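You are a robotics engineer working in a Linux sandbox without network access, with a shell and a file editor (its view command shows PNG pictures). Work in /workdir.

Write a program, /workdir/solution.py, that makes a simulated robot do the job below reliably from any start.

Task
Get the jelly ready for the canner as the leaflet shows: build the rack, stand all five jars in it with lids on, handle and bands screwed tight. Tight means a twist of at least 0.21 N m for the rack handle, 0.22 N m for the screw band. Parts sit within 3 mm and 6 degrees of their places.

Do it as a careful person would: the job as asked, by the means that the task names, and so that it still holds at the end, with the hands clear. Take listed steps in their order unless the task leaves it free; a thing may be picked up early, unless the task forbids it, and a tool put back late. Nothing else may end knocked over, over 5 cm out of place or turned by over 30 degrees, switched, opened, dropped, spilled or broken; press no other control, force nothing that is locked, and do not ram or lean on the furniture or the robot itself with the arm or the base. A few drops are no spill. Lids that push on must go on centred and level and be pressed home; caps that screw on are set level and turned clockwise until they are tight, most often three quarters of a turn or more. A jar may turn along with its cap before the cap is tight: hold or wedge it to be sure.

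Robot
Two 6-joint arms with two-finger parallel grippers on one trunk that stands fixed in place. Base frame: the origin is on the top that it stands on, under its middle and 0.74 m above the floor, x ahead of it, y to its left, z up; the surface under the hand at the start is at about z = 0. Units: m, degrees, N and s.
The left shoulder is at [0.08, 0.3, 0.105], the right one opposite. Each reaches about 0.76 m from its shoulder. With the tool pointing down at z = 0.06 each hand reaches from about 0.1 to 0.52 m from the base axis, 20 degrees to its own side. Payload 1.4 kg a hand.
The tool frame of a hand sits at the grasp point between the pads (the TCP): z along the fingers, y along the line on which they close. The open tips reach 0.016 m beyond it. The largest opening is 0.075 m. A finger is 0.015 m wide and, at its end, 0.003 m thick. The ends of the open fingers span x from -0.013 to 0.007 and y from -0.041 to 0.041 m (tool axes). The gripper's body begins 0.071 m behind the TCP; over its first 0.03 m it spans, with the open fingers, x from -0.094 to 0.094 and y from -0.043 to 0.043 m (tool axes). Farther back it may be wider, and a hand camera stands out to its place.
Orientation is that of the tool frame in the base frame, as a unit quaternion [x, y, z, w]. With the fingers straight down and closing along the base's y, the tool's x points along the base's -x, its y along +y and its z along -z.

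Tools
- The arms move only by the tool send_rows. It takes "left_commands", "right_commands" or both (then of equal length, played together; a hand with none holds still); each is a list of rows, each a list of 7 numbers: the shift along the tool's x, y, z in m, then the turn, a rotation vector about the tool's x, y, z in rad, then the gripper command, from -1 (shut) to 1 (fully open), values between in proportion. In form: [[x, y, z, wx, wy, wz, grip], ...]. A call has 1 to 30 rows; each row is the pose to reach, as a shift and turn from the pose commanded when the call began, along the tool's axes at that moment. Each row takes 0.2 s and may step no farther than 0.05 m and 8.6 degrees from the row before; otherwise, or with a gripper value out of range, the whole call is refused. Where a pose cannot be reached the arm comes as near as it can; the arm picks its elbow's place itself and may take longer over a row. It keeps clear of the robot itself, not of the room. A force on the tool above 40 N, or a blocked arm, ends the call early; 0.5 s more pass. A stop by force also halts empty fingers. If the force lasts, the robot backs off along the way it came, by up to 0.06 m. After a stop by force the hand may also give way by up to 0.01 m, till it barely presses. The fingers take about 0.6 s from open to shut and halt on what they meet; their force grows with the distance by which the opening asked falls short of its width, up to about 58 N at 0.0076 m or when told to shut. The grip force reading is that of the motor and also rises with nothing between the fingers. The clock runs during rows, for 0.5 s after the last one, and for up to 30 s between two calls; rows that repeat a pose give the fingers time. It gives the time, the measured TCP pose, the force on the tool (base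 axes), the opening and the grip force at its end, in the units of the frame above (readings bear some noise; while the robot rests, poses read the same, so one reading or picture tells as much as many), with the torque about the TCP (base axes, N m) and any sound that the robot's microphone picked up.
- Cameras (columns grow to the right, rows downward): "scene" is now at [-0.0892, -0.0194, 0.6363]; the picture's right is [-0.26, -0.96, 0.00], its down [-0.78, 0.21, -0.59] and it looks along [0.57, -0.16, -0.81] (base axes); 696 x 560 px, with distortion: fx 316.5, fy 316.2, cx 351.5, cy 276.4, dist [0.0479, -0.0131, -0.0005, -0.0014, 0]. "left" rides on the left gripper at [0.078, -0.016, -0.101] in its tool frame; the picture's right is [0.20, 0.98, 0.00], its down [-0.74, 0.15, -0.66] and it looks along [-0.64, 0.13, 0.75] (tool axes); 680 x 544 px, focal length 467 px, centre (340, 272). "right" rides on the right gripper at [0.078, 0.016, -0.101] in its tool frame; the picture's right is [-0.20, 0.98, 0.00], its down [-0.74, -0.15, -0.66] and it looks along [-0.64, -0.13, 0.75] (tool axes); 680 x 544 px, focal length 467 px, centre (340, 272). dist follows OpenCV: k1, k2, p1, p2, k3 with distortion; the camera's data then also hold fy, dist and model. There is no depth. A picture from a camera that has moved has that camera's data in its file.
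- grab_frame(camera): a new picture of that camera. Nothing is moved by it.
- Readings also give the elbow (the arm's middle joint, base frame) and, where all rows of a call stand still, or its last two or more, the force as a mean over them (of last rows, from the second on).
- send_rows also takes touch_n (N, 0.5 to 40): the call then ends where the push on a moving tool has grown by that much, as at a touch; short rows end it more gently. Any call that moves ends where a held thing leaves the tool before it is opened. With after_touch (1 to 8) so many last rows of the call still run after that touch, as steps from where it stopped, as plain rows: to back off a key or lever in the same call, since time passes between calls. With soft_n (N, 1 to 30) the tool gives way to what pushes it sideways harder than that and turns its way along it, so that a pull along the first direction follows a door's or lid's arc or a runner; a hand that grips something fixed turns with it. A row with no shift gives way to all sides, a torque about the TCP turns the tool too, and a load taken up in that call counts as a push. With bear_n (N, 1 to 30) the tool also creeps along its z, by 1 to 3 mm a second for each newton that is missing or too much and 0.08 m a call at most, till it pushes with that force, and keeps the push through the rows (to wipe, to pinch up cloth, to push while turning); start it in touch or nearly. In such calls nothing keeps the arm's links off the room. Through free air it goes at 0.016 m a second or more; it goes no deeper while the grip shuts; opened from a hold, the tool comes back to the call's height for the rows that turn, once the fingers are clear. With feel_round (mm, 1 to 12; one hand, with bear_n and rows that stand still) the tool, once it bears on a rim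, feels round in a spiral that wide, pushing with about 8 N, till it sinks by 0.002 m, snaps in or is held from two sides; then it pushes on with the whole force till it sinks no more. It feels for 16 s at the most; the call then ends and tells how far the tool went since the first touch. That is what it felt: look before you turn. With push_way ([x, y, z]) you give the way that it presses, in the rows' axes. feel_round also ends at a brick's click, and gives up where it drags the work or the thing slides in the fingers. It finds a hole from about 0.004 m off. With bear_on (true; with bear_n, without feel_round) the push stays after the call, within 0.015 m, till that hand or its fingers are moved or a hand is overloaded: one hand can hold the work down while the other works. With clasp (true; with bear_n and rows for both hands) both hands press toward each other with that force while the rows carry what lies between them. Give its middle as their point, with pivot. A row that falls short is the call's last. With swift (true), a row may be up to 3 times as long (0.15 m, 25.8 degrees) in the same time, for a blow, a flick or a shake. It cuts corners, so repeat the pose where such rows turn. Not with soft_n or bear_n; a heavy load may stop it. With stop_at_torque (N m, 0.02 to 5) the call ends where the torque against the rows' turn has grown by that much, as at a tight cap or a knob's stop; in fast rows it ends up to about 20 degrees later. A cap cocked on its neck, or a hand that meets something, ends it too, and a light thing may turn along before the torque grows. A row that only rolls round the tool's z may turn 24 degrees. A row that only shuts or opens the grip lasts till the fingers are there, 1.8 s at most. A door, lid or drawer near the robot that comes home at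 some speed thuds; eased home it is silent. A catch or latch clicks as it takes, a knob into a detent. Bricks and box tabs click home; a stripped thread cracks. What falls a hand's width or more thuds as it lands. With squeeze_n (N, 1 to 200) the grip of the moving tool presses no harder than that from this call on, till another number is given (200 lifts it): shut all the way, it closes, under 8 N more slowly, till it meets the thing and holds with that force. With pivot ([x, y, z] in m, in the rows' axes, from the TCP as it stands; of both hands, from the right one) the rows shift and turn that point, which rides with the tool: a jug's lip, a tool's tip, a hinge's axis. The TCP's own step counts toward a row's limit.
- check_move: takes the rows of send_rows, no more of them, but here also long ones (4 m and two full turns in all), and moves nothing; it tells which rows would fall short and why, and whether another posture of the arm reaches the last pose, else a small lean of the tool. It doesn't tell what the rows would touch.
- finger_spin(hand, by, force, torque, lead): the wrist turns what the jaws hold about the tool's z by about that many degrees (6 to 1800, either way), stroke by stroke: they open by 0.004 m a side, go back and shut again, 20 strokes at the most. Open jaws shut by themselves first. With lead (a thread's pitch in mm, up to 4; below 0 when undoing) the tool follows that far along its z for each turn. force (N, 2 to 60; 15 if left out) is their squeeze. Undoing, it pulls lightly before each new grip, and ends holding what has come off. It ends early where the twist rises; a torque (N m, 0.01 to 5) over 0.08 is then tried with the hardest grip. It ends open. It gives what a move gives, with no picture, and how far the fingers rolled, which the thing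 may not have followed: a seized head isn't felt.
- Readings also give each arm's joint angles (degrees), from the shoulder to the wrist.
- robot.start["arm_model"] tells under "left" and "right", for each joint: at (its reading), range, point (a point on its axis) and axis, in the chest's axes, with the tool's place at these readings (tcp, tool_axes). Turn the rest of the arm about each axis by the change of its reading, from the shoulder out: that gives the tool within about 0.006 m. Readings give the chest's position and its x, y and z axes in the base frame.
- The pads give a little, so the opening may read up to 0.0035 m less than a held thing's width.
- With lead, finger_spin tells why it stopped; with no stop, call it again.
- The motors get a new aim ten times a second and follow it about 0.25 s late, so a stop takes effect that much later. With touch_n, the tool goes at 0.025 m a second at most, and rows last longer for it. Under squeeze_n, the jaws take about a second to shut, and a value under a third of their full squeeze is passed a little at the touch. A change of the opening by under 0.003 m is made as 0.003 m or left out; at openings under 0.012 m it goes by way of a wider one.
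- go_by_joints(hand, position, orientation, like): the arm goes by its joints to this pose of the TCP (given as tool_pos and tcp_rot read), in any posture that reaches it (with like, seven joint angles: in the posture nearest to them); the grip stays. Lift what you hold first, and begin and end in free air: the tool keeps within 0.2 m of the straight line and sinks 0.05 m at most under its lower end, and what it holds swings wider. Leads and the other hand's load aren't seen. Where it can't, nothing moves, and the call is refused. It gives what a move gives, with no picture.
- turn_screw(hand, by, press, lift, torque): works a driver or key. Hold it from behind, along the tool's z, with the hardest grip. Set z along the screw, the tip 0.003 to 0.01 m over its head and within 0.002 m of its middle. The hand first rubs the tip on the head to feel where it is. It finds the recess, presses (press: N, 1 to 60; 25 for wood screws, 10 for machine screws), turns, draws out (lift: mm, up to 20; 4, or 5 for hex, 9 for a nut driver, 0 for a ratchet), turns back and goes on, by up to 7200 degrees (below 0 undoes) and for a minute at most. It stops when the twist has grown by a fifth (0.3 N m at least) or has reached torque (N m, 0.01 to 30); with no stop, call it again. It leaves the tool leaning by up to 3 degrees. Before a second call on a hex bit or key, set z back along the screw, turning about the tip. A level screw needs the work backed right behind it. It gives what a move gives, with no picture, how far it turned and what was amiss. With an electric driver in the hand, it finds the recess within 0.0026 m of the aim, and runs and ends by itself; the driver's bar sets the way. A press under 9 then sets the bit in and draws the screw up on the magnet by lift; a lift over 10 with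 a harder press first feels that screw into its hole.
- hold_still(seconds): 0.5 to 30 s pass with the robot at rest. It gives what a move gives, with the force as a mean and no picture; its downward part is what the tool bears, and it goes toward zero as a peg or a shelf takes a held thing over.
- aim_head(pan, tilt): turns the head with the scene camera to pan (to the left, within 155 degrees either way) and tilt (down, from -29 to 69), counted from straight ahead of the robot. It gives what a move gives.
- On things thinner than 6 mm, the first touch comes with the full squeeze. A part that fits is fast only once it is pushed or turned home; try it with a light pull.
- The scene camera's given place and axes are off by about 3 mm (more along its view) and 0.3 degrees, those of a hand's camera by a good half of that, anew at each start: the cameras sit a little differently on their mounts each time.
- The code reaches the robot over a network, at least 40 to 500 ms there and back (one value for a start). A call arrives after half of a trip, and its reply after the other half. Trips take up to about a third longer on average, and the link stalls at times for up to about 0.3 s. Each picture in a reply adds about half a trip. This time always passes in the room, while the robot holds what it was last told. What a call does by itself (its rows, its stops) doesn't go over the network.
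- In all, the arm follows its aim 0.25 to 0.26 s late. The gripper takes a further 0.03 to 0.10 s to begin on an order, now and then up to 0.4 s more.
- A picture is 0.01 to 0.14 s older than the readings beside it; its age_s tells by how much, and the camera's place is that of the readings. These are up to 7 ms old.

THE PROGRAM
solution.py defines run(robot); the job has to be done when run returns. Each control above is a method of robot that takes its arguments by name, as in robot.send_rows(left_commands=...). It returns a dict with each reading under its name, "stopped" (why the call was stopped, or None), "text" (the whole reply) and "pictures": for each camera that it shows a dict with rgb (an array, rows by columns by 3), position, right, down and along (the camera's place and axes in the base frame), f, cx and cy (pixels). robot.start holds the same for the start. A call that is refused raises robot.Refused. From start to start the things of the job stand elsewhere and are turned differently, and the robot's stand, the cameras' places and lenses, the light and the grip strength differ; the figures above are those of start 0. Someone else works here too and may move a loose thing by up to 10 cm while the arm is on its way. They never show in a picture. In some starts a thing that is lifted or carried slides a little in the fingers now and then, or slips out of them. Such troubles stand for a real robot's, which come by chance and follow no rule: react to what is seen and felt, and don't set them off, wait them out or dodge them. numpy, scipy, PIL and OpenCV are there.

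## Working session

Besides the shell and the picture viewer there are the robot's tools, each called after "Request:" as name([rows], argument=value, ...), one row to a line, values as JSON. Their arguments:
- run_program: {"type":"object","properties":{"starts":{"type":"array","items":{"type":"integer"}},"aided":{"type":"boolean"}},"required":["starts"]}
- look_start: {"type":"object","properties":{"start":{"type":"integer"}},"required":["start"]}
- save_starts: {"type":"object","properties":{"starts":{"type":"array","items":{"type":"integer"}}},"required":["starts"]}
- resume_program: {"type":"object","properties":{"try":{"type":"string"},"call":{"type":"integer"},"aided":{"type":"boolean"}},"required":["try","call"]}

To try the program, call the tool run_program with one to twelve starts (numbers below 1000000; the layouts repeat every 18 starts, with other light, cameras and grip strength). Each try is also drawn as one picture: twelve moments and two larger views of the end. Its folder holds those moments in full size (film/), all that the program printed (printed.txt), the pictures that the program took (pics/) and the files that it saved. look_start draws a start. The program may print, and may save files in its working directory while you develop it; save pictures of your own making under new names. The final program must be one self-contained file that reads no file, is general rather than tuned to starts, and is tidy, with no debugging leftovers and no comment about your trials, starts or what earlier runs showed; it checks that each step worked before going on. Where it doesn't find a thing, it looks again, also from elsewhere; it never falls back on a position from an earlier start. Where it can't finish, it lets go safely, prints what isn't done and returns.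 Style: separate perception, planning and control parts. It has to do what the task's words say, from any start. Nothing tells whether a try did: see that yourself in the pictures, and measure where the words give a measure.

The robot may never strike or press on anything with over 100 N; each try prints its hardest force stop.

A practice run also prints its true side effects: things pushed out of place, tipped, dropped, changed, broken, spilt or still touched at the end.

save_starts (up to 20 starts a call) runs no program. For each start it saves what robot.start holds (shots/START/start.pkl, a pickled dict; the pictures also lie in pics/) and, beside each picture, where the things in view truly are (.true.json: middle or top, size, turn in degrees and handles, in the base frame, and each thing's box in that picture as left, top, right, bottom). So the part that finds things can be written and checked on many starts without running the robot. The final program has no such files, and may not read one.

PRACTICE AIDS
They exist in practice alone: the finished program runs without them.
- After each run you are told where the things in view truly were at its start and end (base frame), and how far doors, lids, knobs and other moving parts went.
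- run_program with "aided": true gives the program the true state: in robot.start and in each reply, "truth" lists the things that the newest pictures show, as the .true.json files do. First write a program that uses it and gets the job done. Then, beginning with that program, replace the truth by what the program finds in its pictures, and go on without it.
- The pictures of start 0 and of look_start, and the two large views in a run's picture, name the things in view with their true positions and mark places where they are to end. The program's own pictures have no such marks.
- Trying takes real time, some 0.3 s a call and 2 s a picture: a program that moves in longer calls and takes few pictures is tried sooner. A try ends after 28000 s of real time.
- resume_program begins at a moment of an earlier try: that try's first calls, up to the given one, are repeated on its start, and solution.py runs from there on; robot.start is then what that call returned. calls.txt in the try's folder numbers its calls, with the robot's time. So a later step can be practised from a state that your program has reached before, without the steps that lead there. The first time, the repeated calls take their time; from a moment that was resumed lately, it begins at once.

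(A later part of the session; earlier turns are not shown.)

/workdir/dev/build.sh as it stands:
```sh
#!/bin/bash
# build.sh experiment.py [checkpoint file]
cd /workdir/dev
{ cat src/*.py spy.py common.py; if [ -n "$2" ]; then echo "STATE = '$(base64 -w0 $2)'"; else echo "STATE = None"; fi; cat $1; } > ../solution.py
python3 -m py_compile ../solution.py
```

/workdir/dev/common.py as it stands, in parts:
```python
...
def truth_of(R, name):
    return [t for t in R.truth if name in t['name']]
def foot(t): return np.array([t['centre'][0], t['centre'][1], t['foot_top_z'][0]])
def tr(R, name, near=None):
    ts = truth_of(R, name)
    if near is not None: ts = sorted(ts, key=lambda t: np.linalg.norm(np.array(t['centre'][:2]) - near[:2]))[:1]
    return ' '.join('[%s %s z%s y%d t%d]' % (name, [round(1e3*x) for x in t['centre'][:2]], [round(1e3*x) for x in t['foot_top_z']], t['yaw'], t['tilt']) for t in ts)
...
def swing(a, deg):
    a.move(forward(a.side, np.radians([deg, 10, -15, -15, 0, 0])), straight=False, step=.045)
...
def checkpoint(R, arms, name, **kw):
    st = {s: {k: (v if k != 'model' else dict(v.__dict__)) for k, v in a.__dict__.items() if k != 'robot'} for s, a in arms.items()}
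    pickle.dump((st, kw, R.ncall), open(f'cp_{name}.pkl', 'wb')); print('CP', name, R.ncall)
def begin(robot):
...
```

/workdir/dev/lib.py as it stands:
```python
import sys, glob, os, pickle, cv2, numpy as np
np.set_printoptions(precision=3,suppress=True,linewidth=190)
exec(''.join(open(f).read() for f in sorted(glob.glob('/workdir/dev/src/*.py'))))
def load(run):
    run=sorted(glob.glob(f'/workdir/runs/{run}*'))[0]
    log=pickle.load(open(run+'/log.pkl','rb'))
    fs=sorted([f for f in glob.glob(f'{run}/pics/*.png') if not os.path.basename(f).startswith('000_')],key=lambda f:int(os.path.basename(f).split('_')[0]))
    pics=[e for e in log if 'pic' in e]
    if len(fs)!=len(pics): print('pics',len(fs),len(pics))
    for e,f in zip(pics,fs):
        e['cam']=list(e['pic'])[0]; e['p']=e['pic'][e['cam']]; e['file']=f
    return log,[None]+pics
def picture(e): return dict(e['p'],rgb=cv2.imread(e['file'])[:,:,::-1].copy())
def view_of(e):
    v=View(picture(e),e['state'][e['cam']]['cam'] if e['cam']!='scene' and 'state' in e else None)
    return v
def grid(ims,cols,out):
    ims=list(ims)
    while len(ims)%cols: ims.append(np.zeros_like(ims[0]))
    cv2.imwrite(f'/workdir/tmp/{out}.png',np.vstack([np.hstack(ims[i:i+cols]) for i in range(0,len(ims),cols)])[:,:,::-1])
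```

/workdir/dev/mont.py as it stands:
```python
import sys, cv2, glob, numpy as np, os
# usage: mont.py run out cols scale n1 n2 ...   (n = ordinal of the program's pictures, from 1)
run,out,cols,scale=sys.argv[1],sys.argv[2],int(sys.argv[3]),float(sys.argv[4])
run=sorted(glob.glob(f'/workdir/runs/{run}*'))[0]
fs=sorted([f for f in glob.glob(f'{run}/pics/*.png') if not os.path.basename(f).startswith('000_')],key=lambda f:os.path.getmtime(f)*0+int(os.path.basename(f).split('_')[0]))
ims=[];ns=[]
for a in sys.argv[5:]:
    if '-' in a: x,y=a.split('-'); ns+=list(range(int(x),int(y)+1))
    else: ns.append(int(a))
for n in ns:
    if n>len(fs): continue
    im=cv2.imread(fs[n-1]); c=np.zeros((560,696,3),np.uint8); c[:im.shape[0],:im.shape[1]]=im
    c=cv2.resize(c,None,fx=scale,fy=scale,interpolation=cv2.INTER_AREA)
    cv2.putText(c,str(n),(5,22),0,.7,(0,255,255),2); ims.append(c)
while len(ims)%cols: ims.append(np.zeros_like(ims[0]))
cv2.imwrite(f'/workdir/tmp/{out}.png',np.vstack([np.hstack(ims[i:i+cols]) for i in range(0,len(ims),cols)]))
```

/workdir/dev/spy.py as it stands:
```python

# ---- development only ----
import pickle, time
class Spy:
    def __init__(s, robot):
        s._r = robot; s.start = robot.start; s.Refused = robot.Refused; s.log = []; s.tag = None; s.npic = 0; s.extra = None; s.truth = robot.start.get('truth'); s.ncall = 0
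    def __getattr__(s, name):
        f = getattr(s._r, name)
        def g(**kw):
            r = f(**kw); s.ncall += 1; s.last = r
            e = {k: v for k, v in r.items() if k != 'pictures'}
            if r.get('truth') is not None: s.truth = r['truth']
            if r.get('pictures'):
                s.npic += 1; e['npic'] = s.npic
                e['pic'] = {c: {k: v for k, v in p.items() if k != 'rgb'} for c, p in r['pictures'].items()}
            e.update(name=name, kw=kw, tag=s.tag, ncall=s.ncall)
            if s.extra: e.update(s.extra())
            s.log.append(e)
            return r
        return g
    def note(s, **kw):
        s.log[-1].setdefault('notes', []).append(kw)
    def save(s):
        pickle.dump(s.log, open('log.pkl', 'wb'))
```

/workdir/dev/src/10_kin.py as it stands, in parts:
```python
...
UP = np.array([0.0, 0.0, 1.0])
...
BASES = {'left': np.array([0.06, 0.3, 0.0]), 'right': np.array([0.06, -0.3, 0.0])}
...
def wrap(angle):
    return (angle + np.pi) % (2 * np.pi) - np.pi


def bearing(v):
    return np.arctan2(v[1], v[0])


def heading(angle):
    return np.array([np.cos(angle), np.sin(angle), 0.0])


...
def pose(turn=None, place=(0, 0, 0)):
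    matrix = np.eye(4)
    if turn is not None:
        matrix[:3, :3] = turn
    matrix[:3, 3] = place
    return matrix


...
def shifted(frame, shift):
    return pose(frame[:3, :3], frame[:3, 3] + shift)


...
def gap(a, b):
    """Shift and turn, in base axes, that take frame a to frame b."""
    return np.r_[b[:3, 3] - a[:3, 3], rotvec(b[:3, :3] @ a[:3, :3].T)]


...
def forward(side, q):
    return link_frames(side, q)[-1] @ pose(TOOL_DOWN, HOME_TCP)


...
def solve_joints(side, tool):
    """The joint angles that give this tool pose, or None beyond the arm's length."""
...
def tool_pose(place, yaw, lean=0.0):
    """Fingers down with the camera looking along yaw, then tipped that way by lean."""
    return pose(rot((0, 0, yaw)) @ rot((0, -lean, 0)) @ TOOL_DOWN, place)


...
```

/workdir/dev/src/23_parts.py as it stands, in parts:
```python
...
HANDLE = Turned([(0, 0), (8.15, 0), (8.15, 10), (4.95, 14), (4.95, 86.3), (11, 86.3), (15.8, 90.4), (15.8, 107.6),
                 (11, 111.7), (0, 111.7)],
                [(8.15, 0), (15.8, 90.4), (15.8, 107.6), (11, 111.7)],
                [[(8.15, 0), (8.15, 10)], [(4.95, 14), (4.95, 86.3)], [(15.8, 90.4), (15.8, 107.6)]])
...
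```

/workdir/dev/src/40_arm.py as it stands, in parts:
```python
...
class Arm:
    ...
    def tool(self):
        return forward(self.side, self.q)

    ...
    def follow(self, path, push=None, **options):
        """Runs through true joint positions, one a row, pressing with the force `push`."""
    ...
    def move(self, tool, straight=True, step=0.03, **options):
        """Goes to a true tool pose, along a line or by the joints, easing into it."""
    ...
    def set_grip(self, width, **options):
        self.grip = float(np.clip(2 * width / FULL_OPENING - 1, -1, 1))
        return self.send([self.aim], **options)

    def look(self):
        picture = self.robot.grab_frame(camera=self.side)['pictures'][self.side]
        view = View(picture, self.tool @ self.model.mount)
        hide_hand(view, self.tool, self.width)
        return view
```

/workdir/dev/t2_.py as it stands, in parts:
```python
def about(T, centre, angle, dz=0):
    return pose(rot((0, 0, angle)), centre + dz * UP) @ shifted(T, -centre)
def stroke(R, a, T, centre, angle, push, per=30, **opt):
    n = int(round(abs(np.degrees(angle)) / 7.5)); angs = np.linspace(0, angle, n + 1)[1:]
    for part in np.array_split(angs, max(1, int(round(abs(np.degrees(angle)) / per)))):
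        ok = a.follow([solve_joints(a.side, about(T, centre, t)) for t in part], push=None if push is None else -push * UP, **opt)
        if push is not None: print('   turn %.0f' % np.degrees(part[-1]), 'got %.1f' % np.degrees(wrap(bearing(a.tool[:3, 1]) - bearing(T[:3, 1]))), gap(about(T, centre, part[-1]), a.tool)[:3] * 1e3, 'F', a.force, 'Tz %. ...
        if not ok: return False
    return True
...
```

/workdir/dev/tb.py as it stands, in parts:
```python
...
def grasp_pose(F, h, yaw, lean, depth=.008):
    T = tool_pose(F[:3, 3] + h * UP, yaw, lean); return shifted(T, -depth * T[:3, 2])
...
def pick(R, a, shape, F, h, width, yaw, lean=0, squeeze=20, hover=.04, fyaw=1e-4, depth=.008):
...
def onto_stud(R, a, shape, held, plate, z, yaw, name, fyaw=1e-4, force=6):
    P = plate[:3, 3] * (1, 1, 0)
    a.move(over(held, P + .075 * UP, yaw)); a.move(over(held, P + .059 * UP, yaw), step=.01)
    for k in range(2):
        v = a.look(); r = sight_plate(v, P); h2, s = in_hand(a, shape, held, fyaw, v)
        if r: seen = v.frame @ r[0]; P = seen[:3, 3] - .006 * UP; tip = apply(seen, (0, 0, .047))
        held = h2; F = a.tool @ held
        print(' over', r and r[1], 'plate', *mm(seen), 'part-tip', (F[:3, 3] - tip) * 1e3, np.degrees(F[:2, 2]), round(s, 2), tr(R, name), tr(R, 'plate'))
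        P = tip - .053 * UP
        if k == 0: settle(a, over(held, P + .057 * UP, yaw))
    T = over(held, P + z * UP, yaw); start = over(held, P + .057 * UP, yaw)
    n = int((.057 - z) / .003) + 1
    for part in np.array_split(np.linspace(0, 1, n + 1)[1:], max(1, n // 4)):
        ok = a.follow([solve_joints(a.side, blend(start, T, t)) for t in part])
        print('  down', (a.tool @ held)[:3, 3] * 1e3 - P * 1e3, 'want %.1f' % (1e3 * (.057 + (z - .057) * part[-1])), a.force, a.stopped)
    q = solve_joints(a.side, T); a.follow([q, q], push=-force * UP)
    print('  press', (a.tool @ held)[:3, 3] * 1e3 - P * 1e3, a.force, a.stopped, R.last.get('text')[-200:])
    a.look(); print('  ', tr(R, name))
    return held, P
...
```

Request:
resume_program(try="013_start2", call=67, aided=true)

```text
start 2: the program crashed; ended at 119 s after 12 calls; force stops 0; side effects: jr handle is still touched; picture: runs/014_start2/film.png
truly, at the start (base frame, m): canning rack plate middle [0.345, -0.128, 0.026], turned -2.0 degrees; rack spacer middle [0.394, -0.289, 0.021], turned 89.0 degrees; jar divider middle [0.396, -0.416, 0.015], turned -90.0 degrees; small jelly jar middle [0.472, 0.253, 0.039], turned -90.0 degrees; flat jar lid middle [0.397, 0.077, 0.019], turned -90.0 degrees; small jelly jar middle [0.472, 0.165, 0.039], turned -90.0 degrees; flat jar lid middle [0.322, 0.253, 0.019], turned -90.0 degrees; small jelly jar middle [0.472, 0.077, 0.039], turned -90.0 degrees; flat jar lid middle [0.322, 0.165, 0.019], turned -90.0 degrees; small jelly jar middle [0.397, 0.253, 0.039], turned -90.0 degrees; flat jar lid middle [0.322, 0.077, 0.019], turned -90.0 degrees; small jelly jar middle [0.397, 0.165, 0.039], turned -90.0 degrees; flat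 jar lid middle [0.247, 0.253, 0.019], turned -90.0 degrees; rack handle middle [0.476, -0.528, 0.064], turned -90.0 degrees; screw band middle [0.199, 0.17, 0.012], turned 175.0 degrees; screw band middle [0.15, 0.085, 0.007], turned -103.0 degrees
truly, at the end (base frame, m): canning rack plate middle [0.345, -0.128, 0.026], turned -2.0 degrees; rack spacer middle [0.345, -0.127, 0.019], turned 119.0 degrees; jar divider middle [0.348, -0.123, 0.039], turned -37.0 degrees; small jelly jar middle [0.472, 0.253, 0.039], turned -90.0 degrees; flat jar lid middle [0.397, 0.077, 0.019], turned -90.0 degrees; small jelly jar middle [0.472, 0.165, 0.039], turned -90.0 degrees; flat jar lid middle [0.322, 0.253, 0.019], turned -90.0 degrees; small jelly jar middle [0.472, 0.077, 0.039], turned -90.0 degrees; flat jar lid middle [0.322, 0.165, 0.019], turned -90.0 degrees; small jelly jar middle [0.397, 0.253, 0.039], turned -90.0 degrees; flat jar lid middle [0.322, 0.077, 0.019], turned -90.0 degrees; small jelly jar middle [0.397, 0.165, 0.039], turned -90.0 degrees; flat jar lid middle [0.247, 0.253, 0.019], turned -90.0 degrees; rack handle middle [0.475, -0.528, 0.106], turned -90.0 degrees; screw band middle [0.199, 0.17, 0.012], turned 175.0 degrees; screw band middle [0.15, 0.085, 0.007], turned -103.0 degrees
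[False, False, False, False, True, True, True, True]
 seen [ 474.  -526.3    7.6] tilt [ 0.1 -0. ] 0.66
 seen [ 474.6 -527.4    7. ] tilt [0.3 0.1] 0.72
 at [-1.1  0.4 -0.8]
 grip 0.0307 30.8 None [-1.2 -0.7 -1.1]
 held [0.9 0.2 0.3] [-0.9  0.7  0. ] 0.68 None
Traceback (most recent call last):
  File "solution.py", line 858, in run
    a.move(shifted(a.tool, .03 * UP))
    ~~~~~~^^^^^^^^^^^^^^^^^^^^^^^^^^^
  File "solution.py", line 700, in move
    return self.follow([q0 + (q1 - q0) * t if q is None else q for q, t in zip(path, parts)], **options)
                              ~~~^~~~
TypeError: unsupported operand type(s) for -: 'NoneType' and 'float'
```

```bash
cd /workdir/dev; sed -i 's/        a.move(shifted(a.tool, .03 \* UP))/        a.move(shifted(a.tool, np.array([-.06,.05,.03])))/' t2_.py; cat tb.py t2_.py > t2.py; ./build.sh t2.py ../runs/013_start2/cp_divider.pkl
```

```text
(no output)
```

Request:
resume_program(try="013_start2", call=67, aided=true)

```text
start 2: the program crashed; ended at 128 s after 16 calls; force stops 0; side effects: jr handle is still touched; picture: runs/015_start2/film.png
truly, at the start (base frame, m): canning rack plate middle [0.345, -0.128, 0.026], turned -2.0 degrees; rack spacer middle [0.394, -0.289, 0.021], turned 89.0 degrees; jar divider middle [0.396, -0.416, 0.015], turned -90.0 degrees; small jelly jar middle [0.472, 0.253, 0.039], turned -90.0 degrees; flat jar lid middle [0.397, 0.077, 0.019], turned -90.0 degrees; small jelly jar middle [0.472, 0.165, 0.039], turned -90.0 degrees; flat jar lid middle [0.322, 0.253, 0.019], turned -90.0 degrees; small jelly jar middle [0.472, 0.077, 0.039], turned -90.0 degrees; flat jar lid middle [0.322, 0.165, 0.019], turned -90.0 degrees; small jelly jar middle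 [0.397, 0.253, 0.039], turned -90.0 degrees; flat jar lid middle [0.322, 0.077, 0.019], turned -90.0 degrees; small jelly jar middle [0.397, 0.165, 0.039], turned -90.0 degrees; flat jar lid middle [0.247, 0.253, 0.019], turned -90.0 degrees; rack handle middle [0.476, -0.528, 0.064], turned -90.0 degrees; screw band middle [0.199, 0.17, 0.012], turned 175.0 degrees; screw band middle [0.15, 0.085, 0.007], turned -103.0 degrees
truly, at the end (base frame, m): canning rack plate middle [0.345, -0.128, 0.026], turned -2.0 degrees; rack spacer middle [0.345, -0.127, 0.019], turned 119.0 degrees; jar divider middle [0.348, -0.123, 0.039], turned -37.0 degrees; small jelly jar middle [0.472, 0.253, 0.039], turned -90.0 degrees; flat jar lid middle [0.397, 0.077, 0.019], turned -90.0 degrees; small jelly jar middle [0.472, 0.165, 0.039], turned -90.0 degrees; flat jar lid middle [0.322, 0.253, 0.019], turned -90.0 degrees; small jelly jar middle [0.472, 0.077, 0.039], turned -90.0 degrees; flat jar lid middle [0.322, 0.165, 0.019], turned -90.0 degrees; small jelly jar middle [0.397, 0.253, 0.039], turned -90.0 degrees; flat jar lid middle [0.322, 0.077, 0.019], turned -90.0 degrees; small jelly jar middle [0.397, 0.165, 0.039], turned -90.0 degrees; flat jar lid middle [0.247, 0.253, 0.019], turned -90.0 degrees; rack handle middle [0.34, -0.129, 0.116], turned -30.0 degrees; screw band middle [0.199, 0.17, 0.012], turned 175.0 degrees; screw band middle [0.15, 0.085, 0.007], turned -103.0 degrees
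[False, False, False, False, True, True, True, True]
 seen [ 474.  -527.1    7.6] tilt [0.1 0. ] 0.67
 seen [ 473.6 -529.2    6.7] tilt [0.4 0.1] 0.7
 at [-2.3 -0.1 -2.2]
 grip 0.0307 30.4 None [-2.2 -0.1 -2.3]
 held [ 0.6 -1.1  0.4] [-0.7  0.6  0. ] 0.68 None
Traceback (most recent call last):
  File "solution.py", line 859, in run
    held, P = onto_stud(R, a, HANDLE, held, plate, .046, b(plate[:3, 3]), 'handle', force=4)
              ~~~~~~~~~^^^^^^^^^^^^^^^^^^^^^^^^^^^^^^^^^^^^^^^^^^^^^^^^^^^^^^^^^^^^^^^^^^^^^
  File "solution.py", line 825, in onto_stud
    print(' over', r and r[1], 'plate', *mm(seen), 'part-tip', (F[:3, 3] - tip) * 1e3, np.degrees(F[:2, 2]), round(s, 2), tr(R, name), tr(R, 'plate'))
                                            ^^^^
UnboundLocalError: cannot access local variable 'seen' where it is not associated with a value
```

```bash
cd /workdir/dev; python3 mont.py 015 c1 2 0.9 1-4
```

```text
(no output)
```

View /workdir/tmp/c1.png

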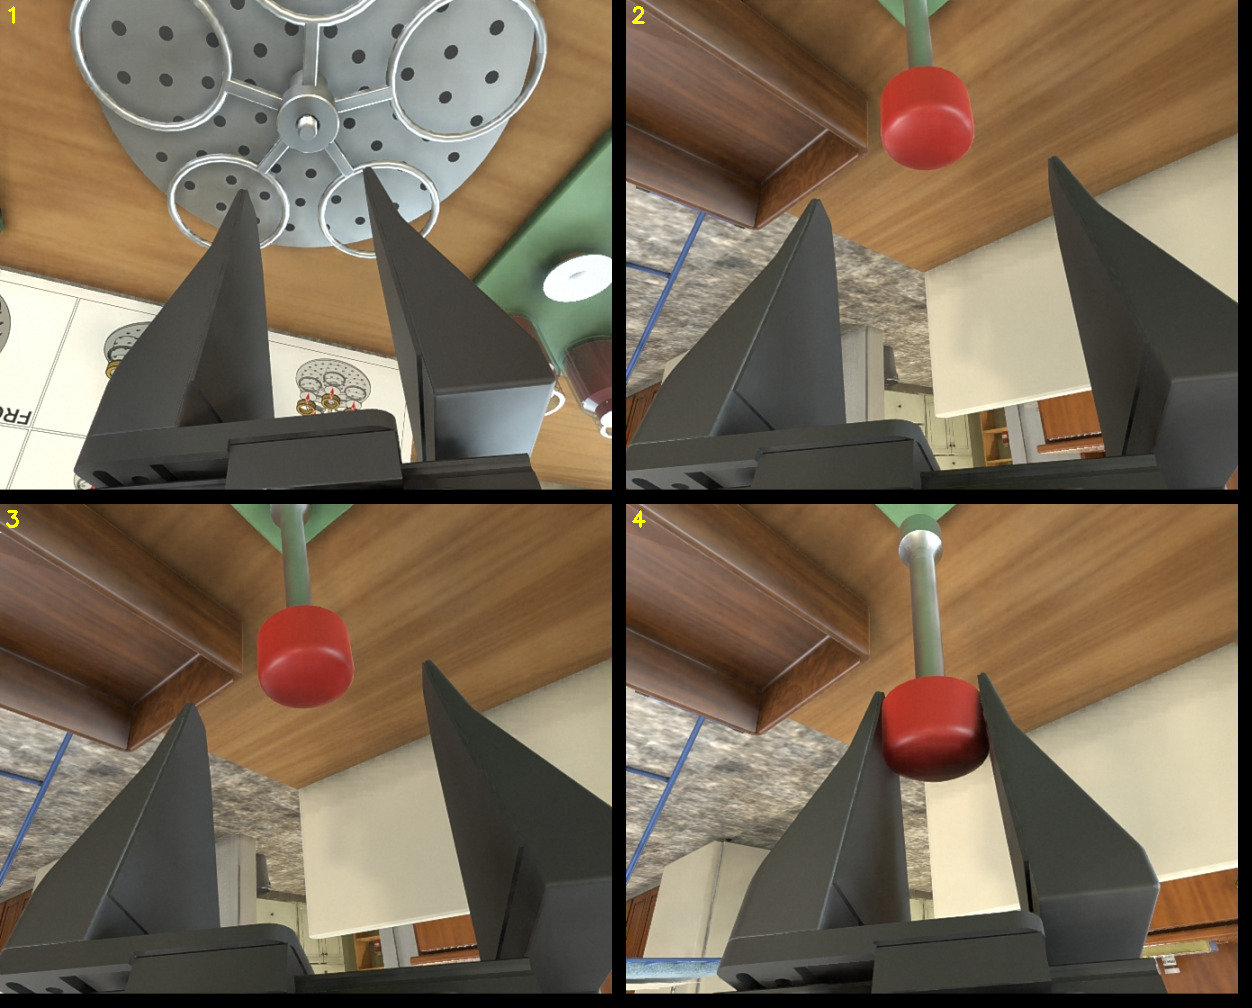

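```bash
cd /workdir/dev; python3 - <<'E'
s=open('tb.py').read()
s=s.replace("    P = plate[:3, 3] * (1, 1, 0)\n","    P = plate[:3, 3] * (1, 1, 0); seen = plate; tip = P + .053 * UP\n")
open('tb.py','w').write(s)
E
cat tb.py t2_.py > t2.py; ./build.sh t2.py ../runs/013_start2/cp_divider.pkl
```

```text
(no output)
```

Request:
resume_program(try="013_start2", call=67, aided=true)

```text
start 2: the program ran to its end; ended at 139 s after 24 calls; force stops 0; side effects: jr handle is still touched; picture: runs/016_start2/film.png
truly, at the start (base frame, m): canning rack plate middle [0.345, -0.128, 0.026], turned -2.0 degrees; rack spacer middle [0.394, -0.289, 0.021], turned 89.0 degrees; jar divider middle [0.396, -0.416, 0.015], turned -90.0 degrees; small jelly jar middle [0.472, 0.253, 0.039], turned -90.0 degrees; flat jar lid middle [0.397, 0.077, 0.019], turned -90.0 degrees; small jelly jar middle [0.472, 0.165, 0.039], turned -90.0 degrees; flat jar lid middle [0.322, 0.253, 0.019], turned -90.0 degrees; small jelly jar middle [0.472, 0.077, 0.039], turned -90.0 degrees; flat jar lid middle [0.322, 0.165, 0.019], turned -90.0 degrees; small jelly jar middle [0.397, 0.253, 0.039], turned -90.0 degrees; flat jar lid middle [0.322, 0.077, 0.019], turned -90.0 degrees; small jelly jar middle [0.397, 0.165, 0.039], turned -90.0 degrees; flat jar lid middle [0.247, 0.253, 0.019], turned -90.0 degrees; rack handle middle [0.476, -0.528, 0.064], turned -90.0 degrees; screw band middle [0.199, 0.17, 0.012], turned 175.0 degrees; screw band middle [0.15, 0.085, 0.007], turned -103.0 degrees
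truly, at the end (base frame, m): canning rack plate middle [0.344, -0.128, 0.026], turned -2.0 degrees; rack spacer middle [0.344, -0.128, 0.019], turned 119.0 degrees; jar divider middle [0.348, -0.123, 0.039], turned -37.0 degrees; small jelly jar middle [0.472, 0.253, 0.039], turned -90.0 degrees; flat jar lid middle [0.397, 0.077, 0.019], turned -90.0 degrees; small jelly jar middle [0.472, 0.165, 0.039], turned -90.0 degrees; flat jar lid middle [0.322, 0.253, 0.019], turned -90.0 degrees; small jelly jar middle [0.472, 0.077, 0.039], turned -90.0 degrees; flat jar lid middle [0.322, 0.165, 0.019], turned -90.0 degrees; small jelly jar middle [0.397, 0.253, 0.039], turned -90.0 degrees; flat jar lid middle [0.322, 0.077, 0.019], turned -90.0 degrees; small jelly jar middle [0.397, 0.165, 0.039], turned -90.0 degrees; flat jar lid middle [0.247, 0.253, 0.019], turned -90.0 degrees; rack handle middle [0.344, -0.128, 0.107], turned -91.0 degrees; screw band middle [0.199, 0.17, 0.012], turned 175.0 degrees; screw band middle [0.15, 0.085, 0.007], turned -103.0 degrees
[False, False, False, False, True, True, True, True]
 seen [ 474.3 -526.9    7.9] tilt [-0. -0.] 0.67
 seen [ 473.7 -529.2    7.1] tilt [0.2 0.1] 0.67
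 at [-1.7  0.6 -3. ]
 grip 0.0307 30.4 None [-1.6  0.1 -3. ]
 held [ 1.2 -0.2  0.8] [-0.6  0.8  0. ] 0.68 None
 over None plate [ 343.1 -126.8    6. ] tilt [0. 0.] part-tip [-4.  -2.1  6. ] [0.7 0.4] 0.62 [handle [341, -130] z[61, 173] y-30 t0] [plate [345, -128] z[0, 53] y-2 t0]
 over None plate [ 343.1 -126.8    6. ] tilt [0. 0.] part-tip [-1.5 -1.4  4.1] [0.  0.1] 0.66 [handle [343, -129] z[59, 171] y-30 t0] [plate [345, -128] z[0, 53] y-2 t0]
  down [ 0.3 -0.1 49.5] want 46.0 [4.7 3.4 4.1] None
  press [ 0.5 -0.1 49.1] [-1.7 -0.5  7.6] None oints allow a turn about the tool's z of: [120.0, -120.0]
chest position: [-0.0001, 0.0001, 0.1048]
chest axes: [[1.0, 0.0, 0.0001], [0.0, 1.0, 0.0], [-0.0001, 0.0, 1.0]]
head pan, tilt: [-18.0, 57.9]
   [handle [344, -128] z[51, 163] y-30 t0]
taken
CP handle 88
   turn -30 got -29.9 [ 0.2 -0.4 -0.1] F [-4.3 -4.6  0.3] Tz 0.10 None None
   turn -60 got -60.0 [ 0.  -1.2 -0.2] F [-1.5 -2.4  1.6] Tz 0.06 None None
t: 138.5
left_tool_pos: [0.3235, 0.526, 0.2057]
left_tcp_rot: [-0.343, 0.922, 0.064, 0.169]
left_wrist_force: [-0.4, 1.1, -0.1]
left_torque: [-0.03, 0.02, -0.03]
left_gripper_width: 0.0751
left_grasp_force: 0.0
left_joint angles: [-40.6, 9.6, 0.0, 75.5, 74.1, 90.1, 0.2]
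left_elbow: [0.1089, 0.3421, 0.3651]
right_tool_pos: [0.344, -0.1247, 0.1495]
right_tcp_rot: [0.249, 0.95, -0.046, 0.181]
right_wrist_force: [-1.5, -2.4, 1.6]
right_torque: [0.15, -0.06, 0.06]
right_gripper_width: 0.0307
right_grasp_force: 30.4
right_joint angles: [34.7, 8.9, 0.0, 88.6, 72.7, 109.2, 62.5]
right_elbow: [0.11, -0.2651, 0.3659]
right joints allow a turn about the tool's z of: [50.0, -190.0]
chest position: [-0.0001, 0.0001, 0.1048]
chest axes: [[1.0, 0.0, 0.0], [0.0, 1.0, 0.0], [0.0, 0.0, 1.0]]
head pan, tilt: [-18.0, 57.9]
[handle [344, -128] z[51, 163] y-91 t0] [plate [344, -128] z[0, 53] y-2 t0] [divider [348, -123] z[32, 46] y-37 t0]
```

```bash
cd /workdir/dev; tail -8 ../runs/016_start2/calls.txt; cat > t3_.py <<'E'
def run(robot):
    R, arms, kw = begin(robot); plate, T0, held, P = kw['plate'], kw['T0'], kw['held'], kw['P']; a = arms['right']
    try:
        b = lambda p: bearing(p - BASES[a.side]); b0 = b(P)
        T = a.tool
        stroke(R, a, T, P, np.radians(-60), 4)
        a.follow([a.q], push=np.zeros(3)); a.set_grip(.045)
        a.look(); print(tr(R, 'handle'))
        z = .049
        for k in range(8):
            G = lambda yaw: grasp_pose(pose(place=P + z * UP), .099, b0 + yaw, 0, .003)
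            if k == 0: a.move(G(np.radians(-60)))
            stroke(R, a, a.tool, P, 0.01, None) if 0 else None
            y0 = wrap(bearing(-a.tool[:3, 0]) - b0)
            a.follow([solve_joints('right', G(y)) for y in np.linspace(y0, np.radians(90), 24)[1:]])
            a.set_grip(0, squeeze_n=40); T = a.tool; print(' grip', a.width, gap(G(np.radians(90)), T)[:3] * 1e3)
            ok = stroke(R, a, T, P, np.radians(-180), 8, per=60, stop_at_torque=.35)
            if not ok: print(R.log[-2]['text'][:300], R.log[-2].get('sound'), '\n--', R.log[-1]['text'][:200], R.log[-2]['right_torque'], R.log[-1]['right_torque'])
            a.follow([a.q], push=np.zeros(3)); a.set_grip(.045)
            a.look(); print(tr(R, 'handle'), tr(R, 'plate'), tr(R, 'divider'))
            if not ok: break
        a.move(tool_pose(P + .19 * UP - .03 * heading(b0), b0, np.radians(25)))
        checkpoint(R, arms, 'tight', plate=plate, T0=T0, P=P)
    finally:
        R.save()
E
cat tb.py > t3.py; sed -n '1,/^def run/p' t2_.py | head -n -1 >> tb.py; cat tb.py t3_.py > t3.py; ./build.sh t3.py ../runs/016_start2/cp_handle.pkl
```

```text
84 131.3 s send_rows
85 131.6 s grab_frame
86 133.4 s send_rows
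87 134.7 s send_rows
88 135.0 s grab_frame
89 136.9 s send_rows
90 138.5 s send_rows
91 138.8 s grab_frame
```

Request:
resume_program(try="016_start2", call=88, aided=true)

```text
start 2: the program ran to its end; ended at 292 s after 71 calls; force stops 0; side effects: none; picture: runs/017_start2/film.png
truly, at the start (base frame, m): canning rack plate middle [0.345, -0.128, 0.026], turned -2.0 degrees; rack spacer middle [0.394, -0.289, 0.021], turned 89.0 degrees; jar divider middle [0.396, -0.416, 0.015], turned -90.0 degrees; small jelly jar middle [0.472, 0.253, 0.039], turned -90.0 degrees; flat jar lid middle [0.397, 0.077, 0.019], turned -90.0 degrees; small jelly jar middle [0.472, 0.165, 0.039], turned -90.0 degrees; flat jar lid middle [0.322, 0.253, 0.019], turned -90.0 degrees; small jelly jar middle [0.472, 0.077, 0.039], turned -90.0 degrees; flat jar lid middle [0.322, 0.165, 0.019], turned -90.0 degrees; small jelly jar middle [0.397, 0.253, 0.039], turned -90.0 degrees; flat jar lid middle [0.322, 0.077, 0.019], turned -90.0 degrees; small jelly jar middle [0.397, 0.165, 0.039], turned -90.0 degrees; flat jar lid middle [0.247, 0.253, 0.019], turned -90.0 degrees; rack handle middle [0.476, -0.528, 0.064], turned -90.0 degrees; screw band middle [0.199, 0.17, 0.012], turned 175.0 degrees; screw band middle [0.15, 0.085, 0.007], turned -103.0 degrees
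truly, at the end (base frame, m): canning rack plate middle [0.345, -0.128, 0.026], turned -2.0 degrees; rack spacer middle [0.345, -0.127, 0.019], turned 119.0 degrees; jar divider middle [0.348, -0.123, 0.039], turned -37.0 degrees; small jelly jar middle [0.472, 0.253, 0.039], turned -90.0 degrees; flat jar lid middle [0.397, 0.077, 0.019], turned -90.0 degrees; small jelly jar middle [0.472, 0.165, 0.039], turned -90.0 degrees; flat jar lid middle [0.322, 0.253, 0.019], turned -90.0 degrees; small jelly jar middle [0.472, 0.077, 0.039], turned -90.0 degrees; flat jar lid middle [0.322, 0.165, 0.019], turned -90.0 degrees; small jelly jar middle [0.397, 0.253, 0.039], turned -90.0 degrees; flat jar lid middle [0.322, 0.077, 0.019], turned -90.0 degrees; small jelly jar middle [0.397, 0.165, 0.039], turned -90.0 degrees; flat jar lid middle [0.247, 0.253, 0.019], turned -90.0 degrees; rack handle middle [0.434, -0.486, 0.021], turned -120.0 degrees; screw band middle [0.199, 0.17, 0.012], turned 175.0 degrees; screw band middle [0.15, 0.085, 0.007], turned -103.0 degrees
9] Tz 0.08 None None
   turn -180 got -179.9 [ -3.6  -6.7 -18.6] F [3.8 1.3 1.7] Tz 0.06 None None
[handle [434, -486] z[-5, 47] y-120 t85] [plate [345, -128] z[0, 53] y-2 t0] [divider [348, -123] z[32, 46] y-37 t0]
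 grip 0.0 [-3.1  0.7 -3.4]
   turn -60 got -59.9 [ -4.8   0.7 -17.4] F [ 0.1 -0.1  0.1] Tz 0.01 None None
   turn -120 got -119.7 [ -0.5  -4.4 -19.1] F [4.7 2.5 0.9] Tz 0.07 None None
   turn -180 got -179.7 [ -3.4  -6.8 -19.6] F [4.2 2.9 1. ] Tz 0.03 None None
[handle [434, -486] z[-5, 47] y-120 t85] [plate [345, -128] z[0, 53] y-2 t0] [divider [348, -123] z[32, 46] y-37 t0]
 grip 0.0 [-1.8  0.1 -3.8]
   turn -60 got -59.8 [ -5.8  -0.6 -15.6] F [-0.5  0.3  0. ] Tz 0.06 None None
   turn -120 got -119.8 [ -1.2  -5.1 -18.5] F [6.  3.7 1.4] Tz 0.03 None None
   turn -180 got 179.9 [ -3.5  -6.8 -19.7] F [3.9 2.2 1.4] Tz 0.07 None None
[handle [434, -486] z[-5, 47] y-120 t85] [plate [345, -128] z[0, 53] y-2 t0] [divider [348, -123] z[32, 46] y-37 t0]
 grip 0.0 [-1.4  0.1 -3.1]
   turn -60 got -59.8 [ -5.2   0.3 -17. ] F [-3.7 -2.1 -1.7] Tz 0.07 None None
   turn -120 got -119.8 [  0.   -5.  -18.4] F [1.9 1.3 0.5] Tz 0.09 None None
   turn -180 got -179.9 [ -2.6  -5.7 -19.5] F [3.7 2.1 1. ] Tz 0.08 None None
[handle [434, -486] z[-5, 47] y-120 t85] [plate [345, -128] z[0, 53] y-2 t0] [divider [348, -123] z[32, 46] y-37 t0]
 grip 0.0 [-2.4  0.1 -3.2]
   turn -60 got -60.0 [ -4.5  -0.5 -15.9] F [-6.5 -3.4 -3.9] Tz 0.06 None None
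   turn -120 got -119.7 [  0.6  -5.1 -18.9] F [4.3 2.  0. ] Tz 0.07 None None
   turn -180 got -179.8 [ -2.5  -5.6 -19.3] F [6.2 2.3 1.7] Tz 0.06 None None
[handle [434, -486] z[-5, 47] y-120 t85] [plate [345, -128] z[0, 53] y-2 t0] [divider [348, -123] z[32, 46] y-37 t0]
 grip 0.0 [-1.7 -0.7 -2.7]
   turn -60 got -60.0 [ -4.3   0.2 -15.2] F [-1.5 -1.4 -0.7] Tz 0.08 None None
   turn -120 got -119.9 [  0.4  -5.3 -19. ] F [1.1 0.  0.2] Tz 0.05 None None
   turn -180 got 180.0 [ -1.4  -6.2 -18.7] F [3.8 2.7 1.4] Tz 0.07 None None
[handle [434, -486] z[-5, 47] y-120 t85] [plate [345, -128] z[0, 53] y-2 t0] [divider [348, -123] z[32, 46] y-37 t0]
 grip 0.0 [-0.8 -0.8 -2.8]
   turn -60 got -60.1 [ -4.3   0.  -16.6] F [-3.3 -2.2 -2.1] Tz 0.03 None None
   turn -120 got -119.7 [ -0.4  -5.3 -18.8] F [3.9 0.9 0.5] Tz 0.05 None None
   turn -180 got 179.9 [ -0.8  -7.9 -18.6] F [4.9 2.  1.9] Tz 0.06 None None
[handle [434, -486] z[-5, 47] y-120 t85] [plate [345, -128] z[0, 53] y-2 t0] [divider [348, -123] z[32, 46] y-37 t0]
CP tight 159
```

```bash
cd /workdir/dev; head -14 ../runs/017_start2/printed.txt
```

```text
   turn -30 got -29.4 [ -5.6  -2.9 -11.5] F [-3.7 -4.  -2.6] Tz 0.09 None None
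   turn -60 got -59.7 [ -4.9  -1.2 -10.5] F [-3.3 -3.  -2.5] Tz 0.06 None None
[handle [434, -486] z[-5, 47] y-120 t85]
 grip 0.0 [-3.5  1.1 -3.4]
   turn -60 got -59.7 [ -5.3   0.1 -15.5] F [-3.3 -2.9 -1.8] Tz 0.05 None None
   turn -120 got -119.9 [ -1.1  -3.3 -18.3] F [4.7 2.7 1.3] Tz 0.06 None None
   turn -180 got -179.9 [ -2.7  -6.6 -19.7] F [3.4 2.4 0.9] Tz 0.05 None None
[handle [434, -486] z[-5, 47] y-120 t85] [plate [345, -128] z[0, 53] y-2 t0] [divider [348, -123] z[32, 46] y-37 t0]
 grip 0.0 [-2.   0.7 -3.5]
   turn -60 got -59.9 [ -4.6  -0.9 -16.5] F [-1.3 -0.2  0.4] Tz 0.08 None None
   turn -120 got -119.8 [ -0.8  -5.2 -17.5] F [1.6 1.7 1.9] Tz 0.08 None None
   turn -180 got -179.9 [ -3.6  -6.7 -18.6] F [3.8 1.3 1.7] Tz 0.06 None None
[handle [434, -486] z[-5, 47] y-120 t85] [plate [345, -128] z[0, 53] y-2 t0] [divider [348, -123] z[32, 46] y-37 t0]
 grip 0.0 [-3.1  0.7 -3.4]
```

View /workdir/runs/017_start2/film.png

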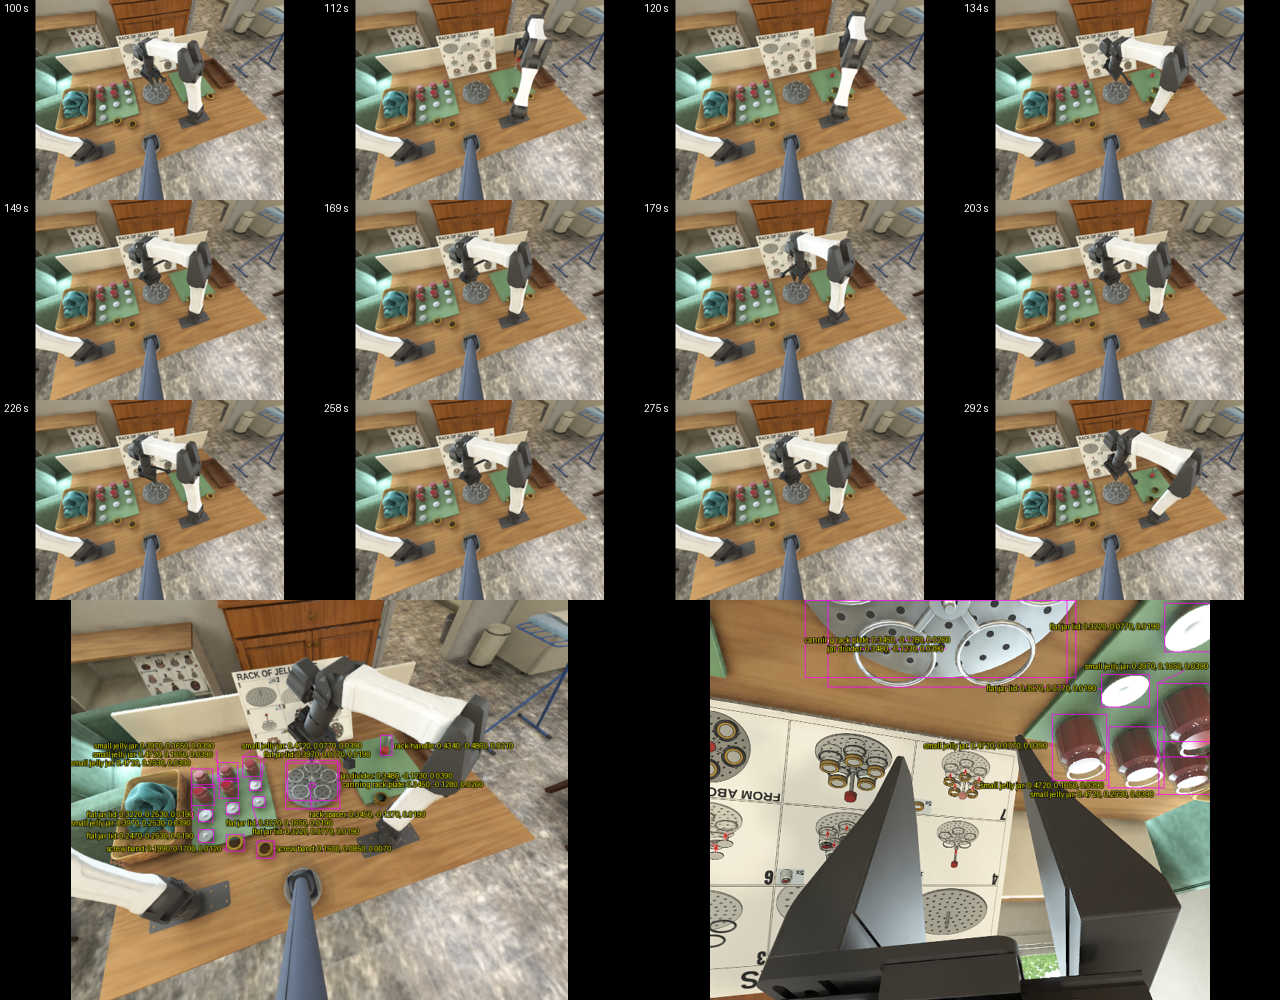

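```bash
cd /workdir/dev; cat > t3_.py <<'E'
def run(robot):
    R, arms, kw = begin(robot); plate, T0 = kw['plate'], kw['T0']; a = arms['right']
    try:
        b = lambda p: bearing(p - BASES[a.side])
        R.tag = 'handle'; F = pose(place=foot(T0['handle']))
        a.move(forward('right', np.radians([20, 10, -15, -15, 0, 0])), straight=False); swing(a, -28)
        a.set_grip(.075)
        held = pick(R, a, HANDLE, F, .099, .055, b(F[:3, 3]), lean=np.radians(20), hover=.04, depth=.003, squeeze=30)
        a.move(shifted(a.tool, np.array([-.06,.05,.03])))
        held, P = onto_stud(R, a, HANDLE, held, plate, .048, b(plate[:3, 3]), 'handle', force=4); b0 = b(P)
        T = a.tool
        stroke(R, a, T, P, np.radians(-60), 4, per=60)
        a.follow([a.q], push=np.zeros(3)); a.set_grip(.045)
        a.look(); print(tr(R, 'handle'))
        z = .049
        for k in range(8):
            G = lambda yaw: grasp_pose(pose(place=P + z * UP), .099, b0 + yaw, 0, .003)
            if k == 0: a.move(G(np.radians(-60)))
            y0 = wrap(bearing(-a.tool[:3, 0]) - b0)
            a.follow([solve_joints('right', G(y)) for y in np.linspace(y0, np.radians(90), 24)[1:]])
            a.set_grip(0, squeeze_n=40); T = a.tool; print(' grip', a.width, gap(G(np.radians(90)), T)[:3] * 1e3)
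            if a.width < .02: break
            ok = stroke(R, a, T, P, np.radians(-180), 8, per=90, stop_at_torque=.35)
            if not ok: print(R.log[-2]['text'][:200], R.log[-2].get('sound'), '\n--', R.log[-1]['text'][:100], R.log[-2]['right_torque'], R.log[-1]['right_torque'])
            a.follow([a.q], push=np.zeros(3)); a.set_grip(.045)
            a.look(); print(tr(R, 'handle'), tr(R, 'plate'), tr(R, 'divider'))
            if not ok: break
        a.move(tool_pose(P + .19 * UP - .03 * heading(b0), b0, np.radians(25)))
        checkpoint(R, arms, 'tight', plate=plate, T0=T0, P=P)
    finally:
        R.save()
E
cat tb.py t3_.py > t3.py; ./build.sh t3.py ../runs/013_start2/cp_divider.pkl
```

```text
(no output)
```

Request:
resume_program(try="013_start2", call=67, aided=true)

```text
start 2: the program ran to its end; ended at 288 s after 84 calls; force stops 0; side effects: none; picture: runs/018_start2/film.png
truly, at the start (base frame, m): canning rack plate middle [0.345, -0.128, 0.026], turned -2.0 degrees; rack spacer middle [0.394, -0.289, 0.021], turned 89.0 degrees; jar divider middle [0.396, -0.416, 0.015], turned -90.0 degrees; small jelly jar middle [0.472, 0.253, 0.039], turned -90.0 degrees; flat jar lid middle [0.397, 0.077, 0.019], turned -90.0 degrees; small jelly jar middle [0.472, 0.165, 0.039], turned -90.0 degrees; flat jar lid middle [0.322, 0.253, 0.019], turned -90.0 degrees; small jelly jar middle [0.472, 0.077, 0.039], turned -90.0 degrees; flat jar lid middle [0.322, 0.165, 0.019], turned -90.0 degrees; small jelly jar middle [0.397, 0.253, 0.039], turned -90.0 degrees; flat jar lid middle [0.322, 0.077, 0.019], turned -90.0 degrees; small jelly jar middle [0.397, 0.165, 0.039], turned -90.0 degrees; flat jar lid middle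 [0.247, 0.253, 0.019], turned -90.0 degrees; rack handle middle [0.476, -0.528, 0.064], turned -90.0 degrees; screw band middle [0.199, 0.17, 0.012], turned 175.0 degrees; screw band middle [0.15, 0.085, 0.007], turned -103.0 degrees
truly, at the end (base frame, m): canning rack plate middle [0.344, -0.129, 0.026], turned -1.0 degrees; rack spacer middle [0.344, -0.129, 0.019], turned 120.0 degrees; jar divider middle [0.347, -0.124, 0.039], turned -36.0 degrees; small jelly jar middle [0.472, 0.253, 0.039], turned -90.0 degrees; flat jar lid middle [0.397, 0.077, 0.019], turned -90.0 degrees; small jelly jar middle [0.472, 0.165, 0.039], turned -90.0 degrees; flat jar lid middle [0.322, 0.253, 0.019], turned -90.0 degrees; small jelly jar middle [0.472, 0.077, 0.039], turned -90.0 degrees; flat jar lid middle [0.322, 0.165, 0.019], turned -90.0 degrees; small jelly jar middle [0.397, 0.253, 0.039], turned -90.0 degrees; flat jar lid middle [0.322, 0.077, 0.019], turned -90.0 degrees; small jelly jar middle [0.397, 0.165, 0.039], turned -90.0 degrees; flat jar lid middle [0.247, 0.253, 0.019], turned -90.0 degrees; rack handle middle [0.344, -0.129, 0.102], turned -42.0 degrees; screw band middle [0.199, 0.17, 0.012], turned 175.0 degrees; screw band middle [0.15, 0.085, 0.007], turned -103.0 degrees
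7 [-1.5 -1.7 -1.7] F [-3.2 -1.6  2.6] Tz 0.07 None None
   turn -180 got -179.3 [-2.5 -1.4 -2.5] F [2.3 0.4 7.5] Tz 0.08 None None
[handle [344, -128] z[49, 161] y-88 t0] [plate [344, -128] z[0, 53] y-2 t0] [divider [347, -123] z[32, 46] y-37 t0]
 grip 0.0307 [-0.4 -1.1 -0.1]
   turn -90 got -89.5 [-1.3 -1.1 -0.8] F [-2.5 -2.9  5. ] Tz 0.05 None None
   turn -180 got -179.8 [-1.6 -1.3 -1.5] F [3.7 1.  8.4] Tz 0.08 None None
[handle [345, -128] z[49, 161] y92 t0] [plate [345, -128] z[0, 53] y-2 t0] [divider [348, -123] z[32, 46] y-37 t0]
 grip 0.0307 [-0.5 -0.8 -0.8]
   turn -90 got -89.7 [-1.3 -0.6 -1.2] F [-3.8 -0.7  3.8] Tz 0.09 None None
   turn -180 got -179.6 [-1.8 -0.9 -1.8] F [4.4 1.6 9.3] Tz 0.05 None None
[handle [345, -128] z[48, 160] y-87 t0] [plate [345, -128] z[0, 53] y-2 t0] [divider [348, -123] z[32, 46] y-37 t0]
 grip 0.0307 [-0.3 -1.  -0.4]
   turn -90 got -89.5 [-1.  -0.4 -1. ] F [ 0.1 -1.3  5.1] Tz 0.09 None None
   turn -180 got 180.0 [-1.3 -1.1 -1.8] F [3.9 3.3 8.2] Tz 0.07 None None
[handle [345, -128] z[48, 160] y93 t0] [plate [345, -128] z[0, 53] y-2 t0] [divider [348, -123] z[32, 46] y-37 t0]
 grip 0.0307 [ 0.  -1.3  0.5]
   turn -90 got -89.8 [-0.8 -0.9 -1.1] F [-2.2  0.1  3.4] Tz 0.09 None None
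   turn -180 got -179.3 [-1.2 -1.2 -2.1] F [ 6.2  4.1 10. ] Tz 0.09 None None
[handle [345, -128] z[47, 159] y-86 t0] [plate [345, -128] z[0, 53] y-2 t0] [divider [348, -123] z[32, 46] y-37 t0]
 grip 0.0307 [-0.6 -0.3  0.6]
   turn -90 got -89.7 [-1.2 -0.8 -1.4] F [-3.8 -1.   3.8] Tz 0.10 None None
   turn -180 got -179.4 [-1.4 -1.1 -2.2] F [4.  2.2 8.2] Tz 0.07 None None
[handle [345, -128] z[46, 158] y95 t0] [plate [345, -128] z[0, 53] y-2 t0] [divider [348, -123] z[32, 46] y-37 t0]
 grip 0.0304 [ 0.  -1.2  0.2]
   turn -90 got -89.7 [-1.5 -0.7 -1. ] F [-3.1 -1.3  3.6] Tz 0.09 None None
   turn -180 got -137.9 [-4.  -1.7 -1. ] F [-0.5  1.  -0.7] Tz -0.03 stopped in row 8 (right hand): the torque grew by the amount asked; the commanded pose is now the measured one None
t: 281.5
left_tool_pos: [0.3236, 0.5261, 0.2057]
left_tcp_rot: [-0.343, 0.922, 0.063, 0.169]
left_wrist_force: [0.1, -1.0, 0.5]
left_torque: [-0.01, 0.04, 0.01]
left_gripper_width: 0.0751
left_grasp_f None 
-- t: 282.5
left_tool_pos: [0.3236, 0.5261, 0.2056]
left_tcp_rot: [-0.343, 0.922, 0.063, 0.169]
left_wr [0.1, 0.08, -0.02] [0.05, 0.0, -0.03]
[handle [344, -129] z[46, 158] y-42 t0] [plate [344, -129] z[0, 53] y-1 t0] [divider [347, -124] z[32, 46] y-36 t0]
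CP tight 151
```

```bash
cd /workdir/dev; python3 - <<'E'
exec(open('lib.py').read())
log,pics=load('018')
print([k for k in log[-4]])
print([ (e['ncall'],l) for e in log for l in e.get('text','').split('\n') if not l.startswith(('left','right','chest','head','t:','taken'))])
E
cat > t4_.py <<'E'
def curve(R, a, T, P, push, steps, name):
    for d in steps:
        ok = a.follow([solve_joints(a.side, about(T, P, np.radians(-d)))] * 3, push=-push * UP); r = R.last
        odd = [l for l in r['text'].split('\n') if not l.startswith(('left','right','chest','head','t:','taken'))]
        a.look(); t = sorted(truth_of(R, name), key=lambda t: np.linalg.norm(t['centre'][:2] - P[:2]))[0]
        print('  %d got %.1f Tz %.2f Fz %.1f' % (d, np.degrees(wrap(bearing(a.tool[:3, 1]) - bearing(T[:3, 1]))), a.torque[2], a.force[2]), 'yaw', t['yaw'], [x['yaw'] for x in truth_of(R, 'plate')], odd)
def run(robot):
    R, arms, kw = begin(robot); plate, T0, P = kw['plate'], kw['T0'], kw['P']; a = arms['right']
    try:
        b = lambda p: bearing(p - BASES[a.side]); b0 = b(P)
        G = grasp_pose(pose(place=P + .046 * UP), .099, b0 + .6, 0, .003)
        a.set_grip(.06); a.move(shifted(G, .015 * UP)); a.move(G); a.set_grip(0, squeeze_n=60); T = a.tool; print(a.width)
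        curve(R, a, T, P, 20, list(range(0, 20, 2)) + list(range(20, 64, 4)), 'handle')
        a.follow([a.q], push=np.zeros(3)); a.set_grip(.06); a.look(); print(tr(R, 'handle'), tr(R, 'plate'), tr(R, 'divider'))
    finally:
        R.save()
E
cat tb.py t4_.py > t4.py; ./build.sh t4.py ../runs/018_start2/cp_tight.pkl
```

```text
pics 16 15
['stopped', 'text', 't', 'left_tool_pos', 'left_tcp_rot', 'left_wrist_force', 'left_torque', 'left_gripper_width', 'left_grasp_force', 'left_joint angles', 'left_elbow', 'right_tool_pos', 'right_tcp_rot', 'right_wrist_force', 'right_torque', 'right_gripper_width', 'right_grasp_force', 'right_joint angles', 'right_elbow', "right joints allow a turn about the tool's z of", 'chest position', 'chest axes', 'head pan, tilt', 'truth', 'name', 'kw', 'tag', 'ncall', 'state']
[(146, 'stopped in row 8 (right hand): the torque grew by the amount asked; the commanded pose is now the measured one')]
```

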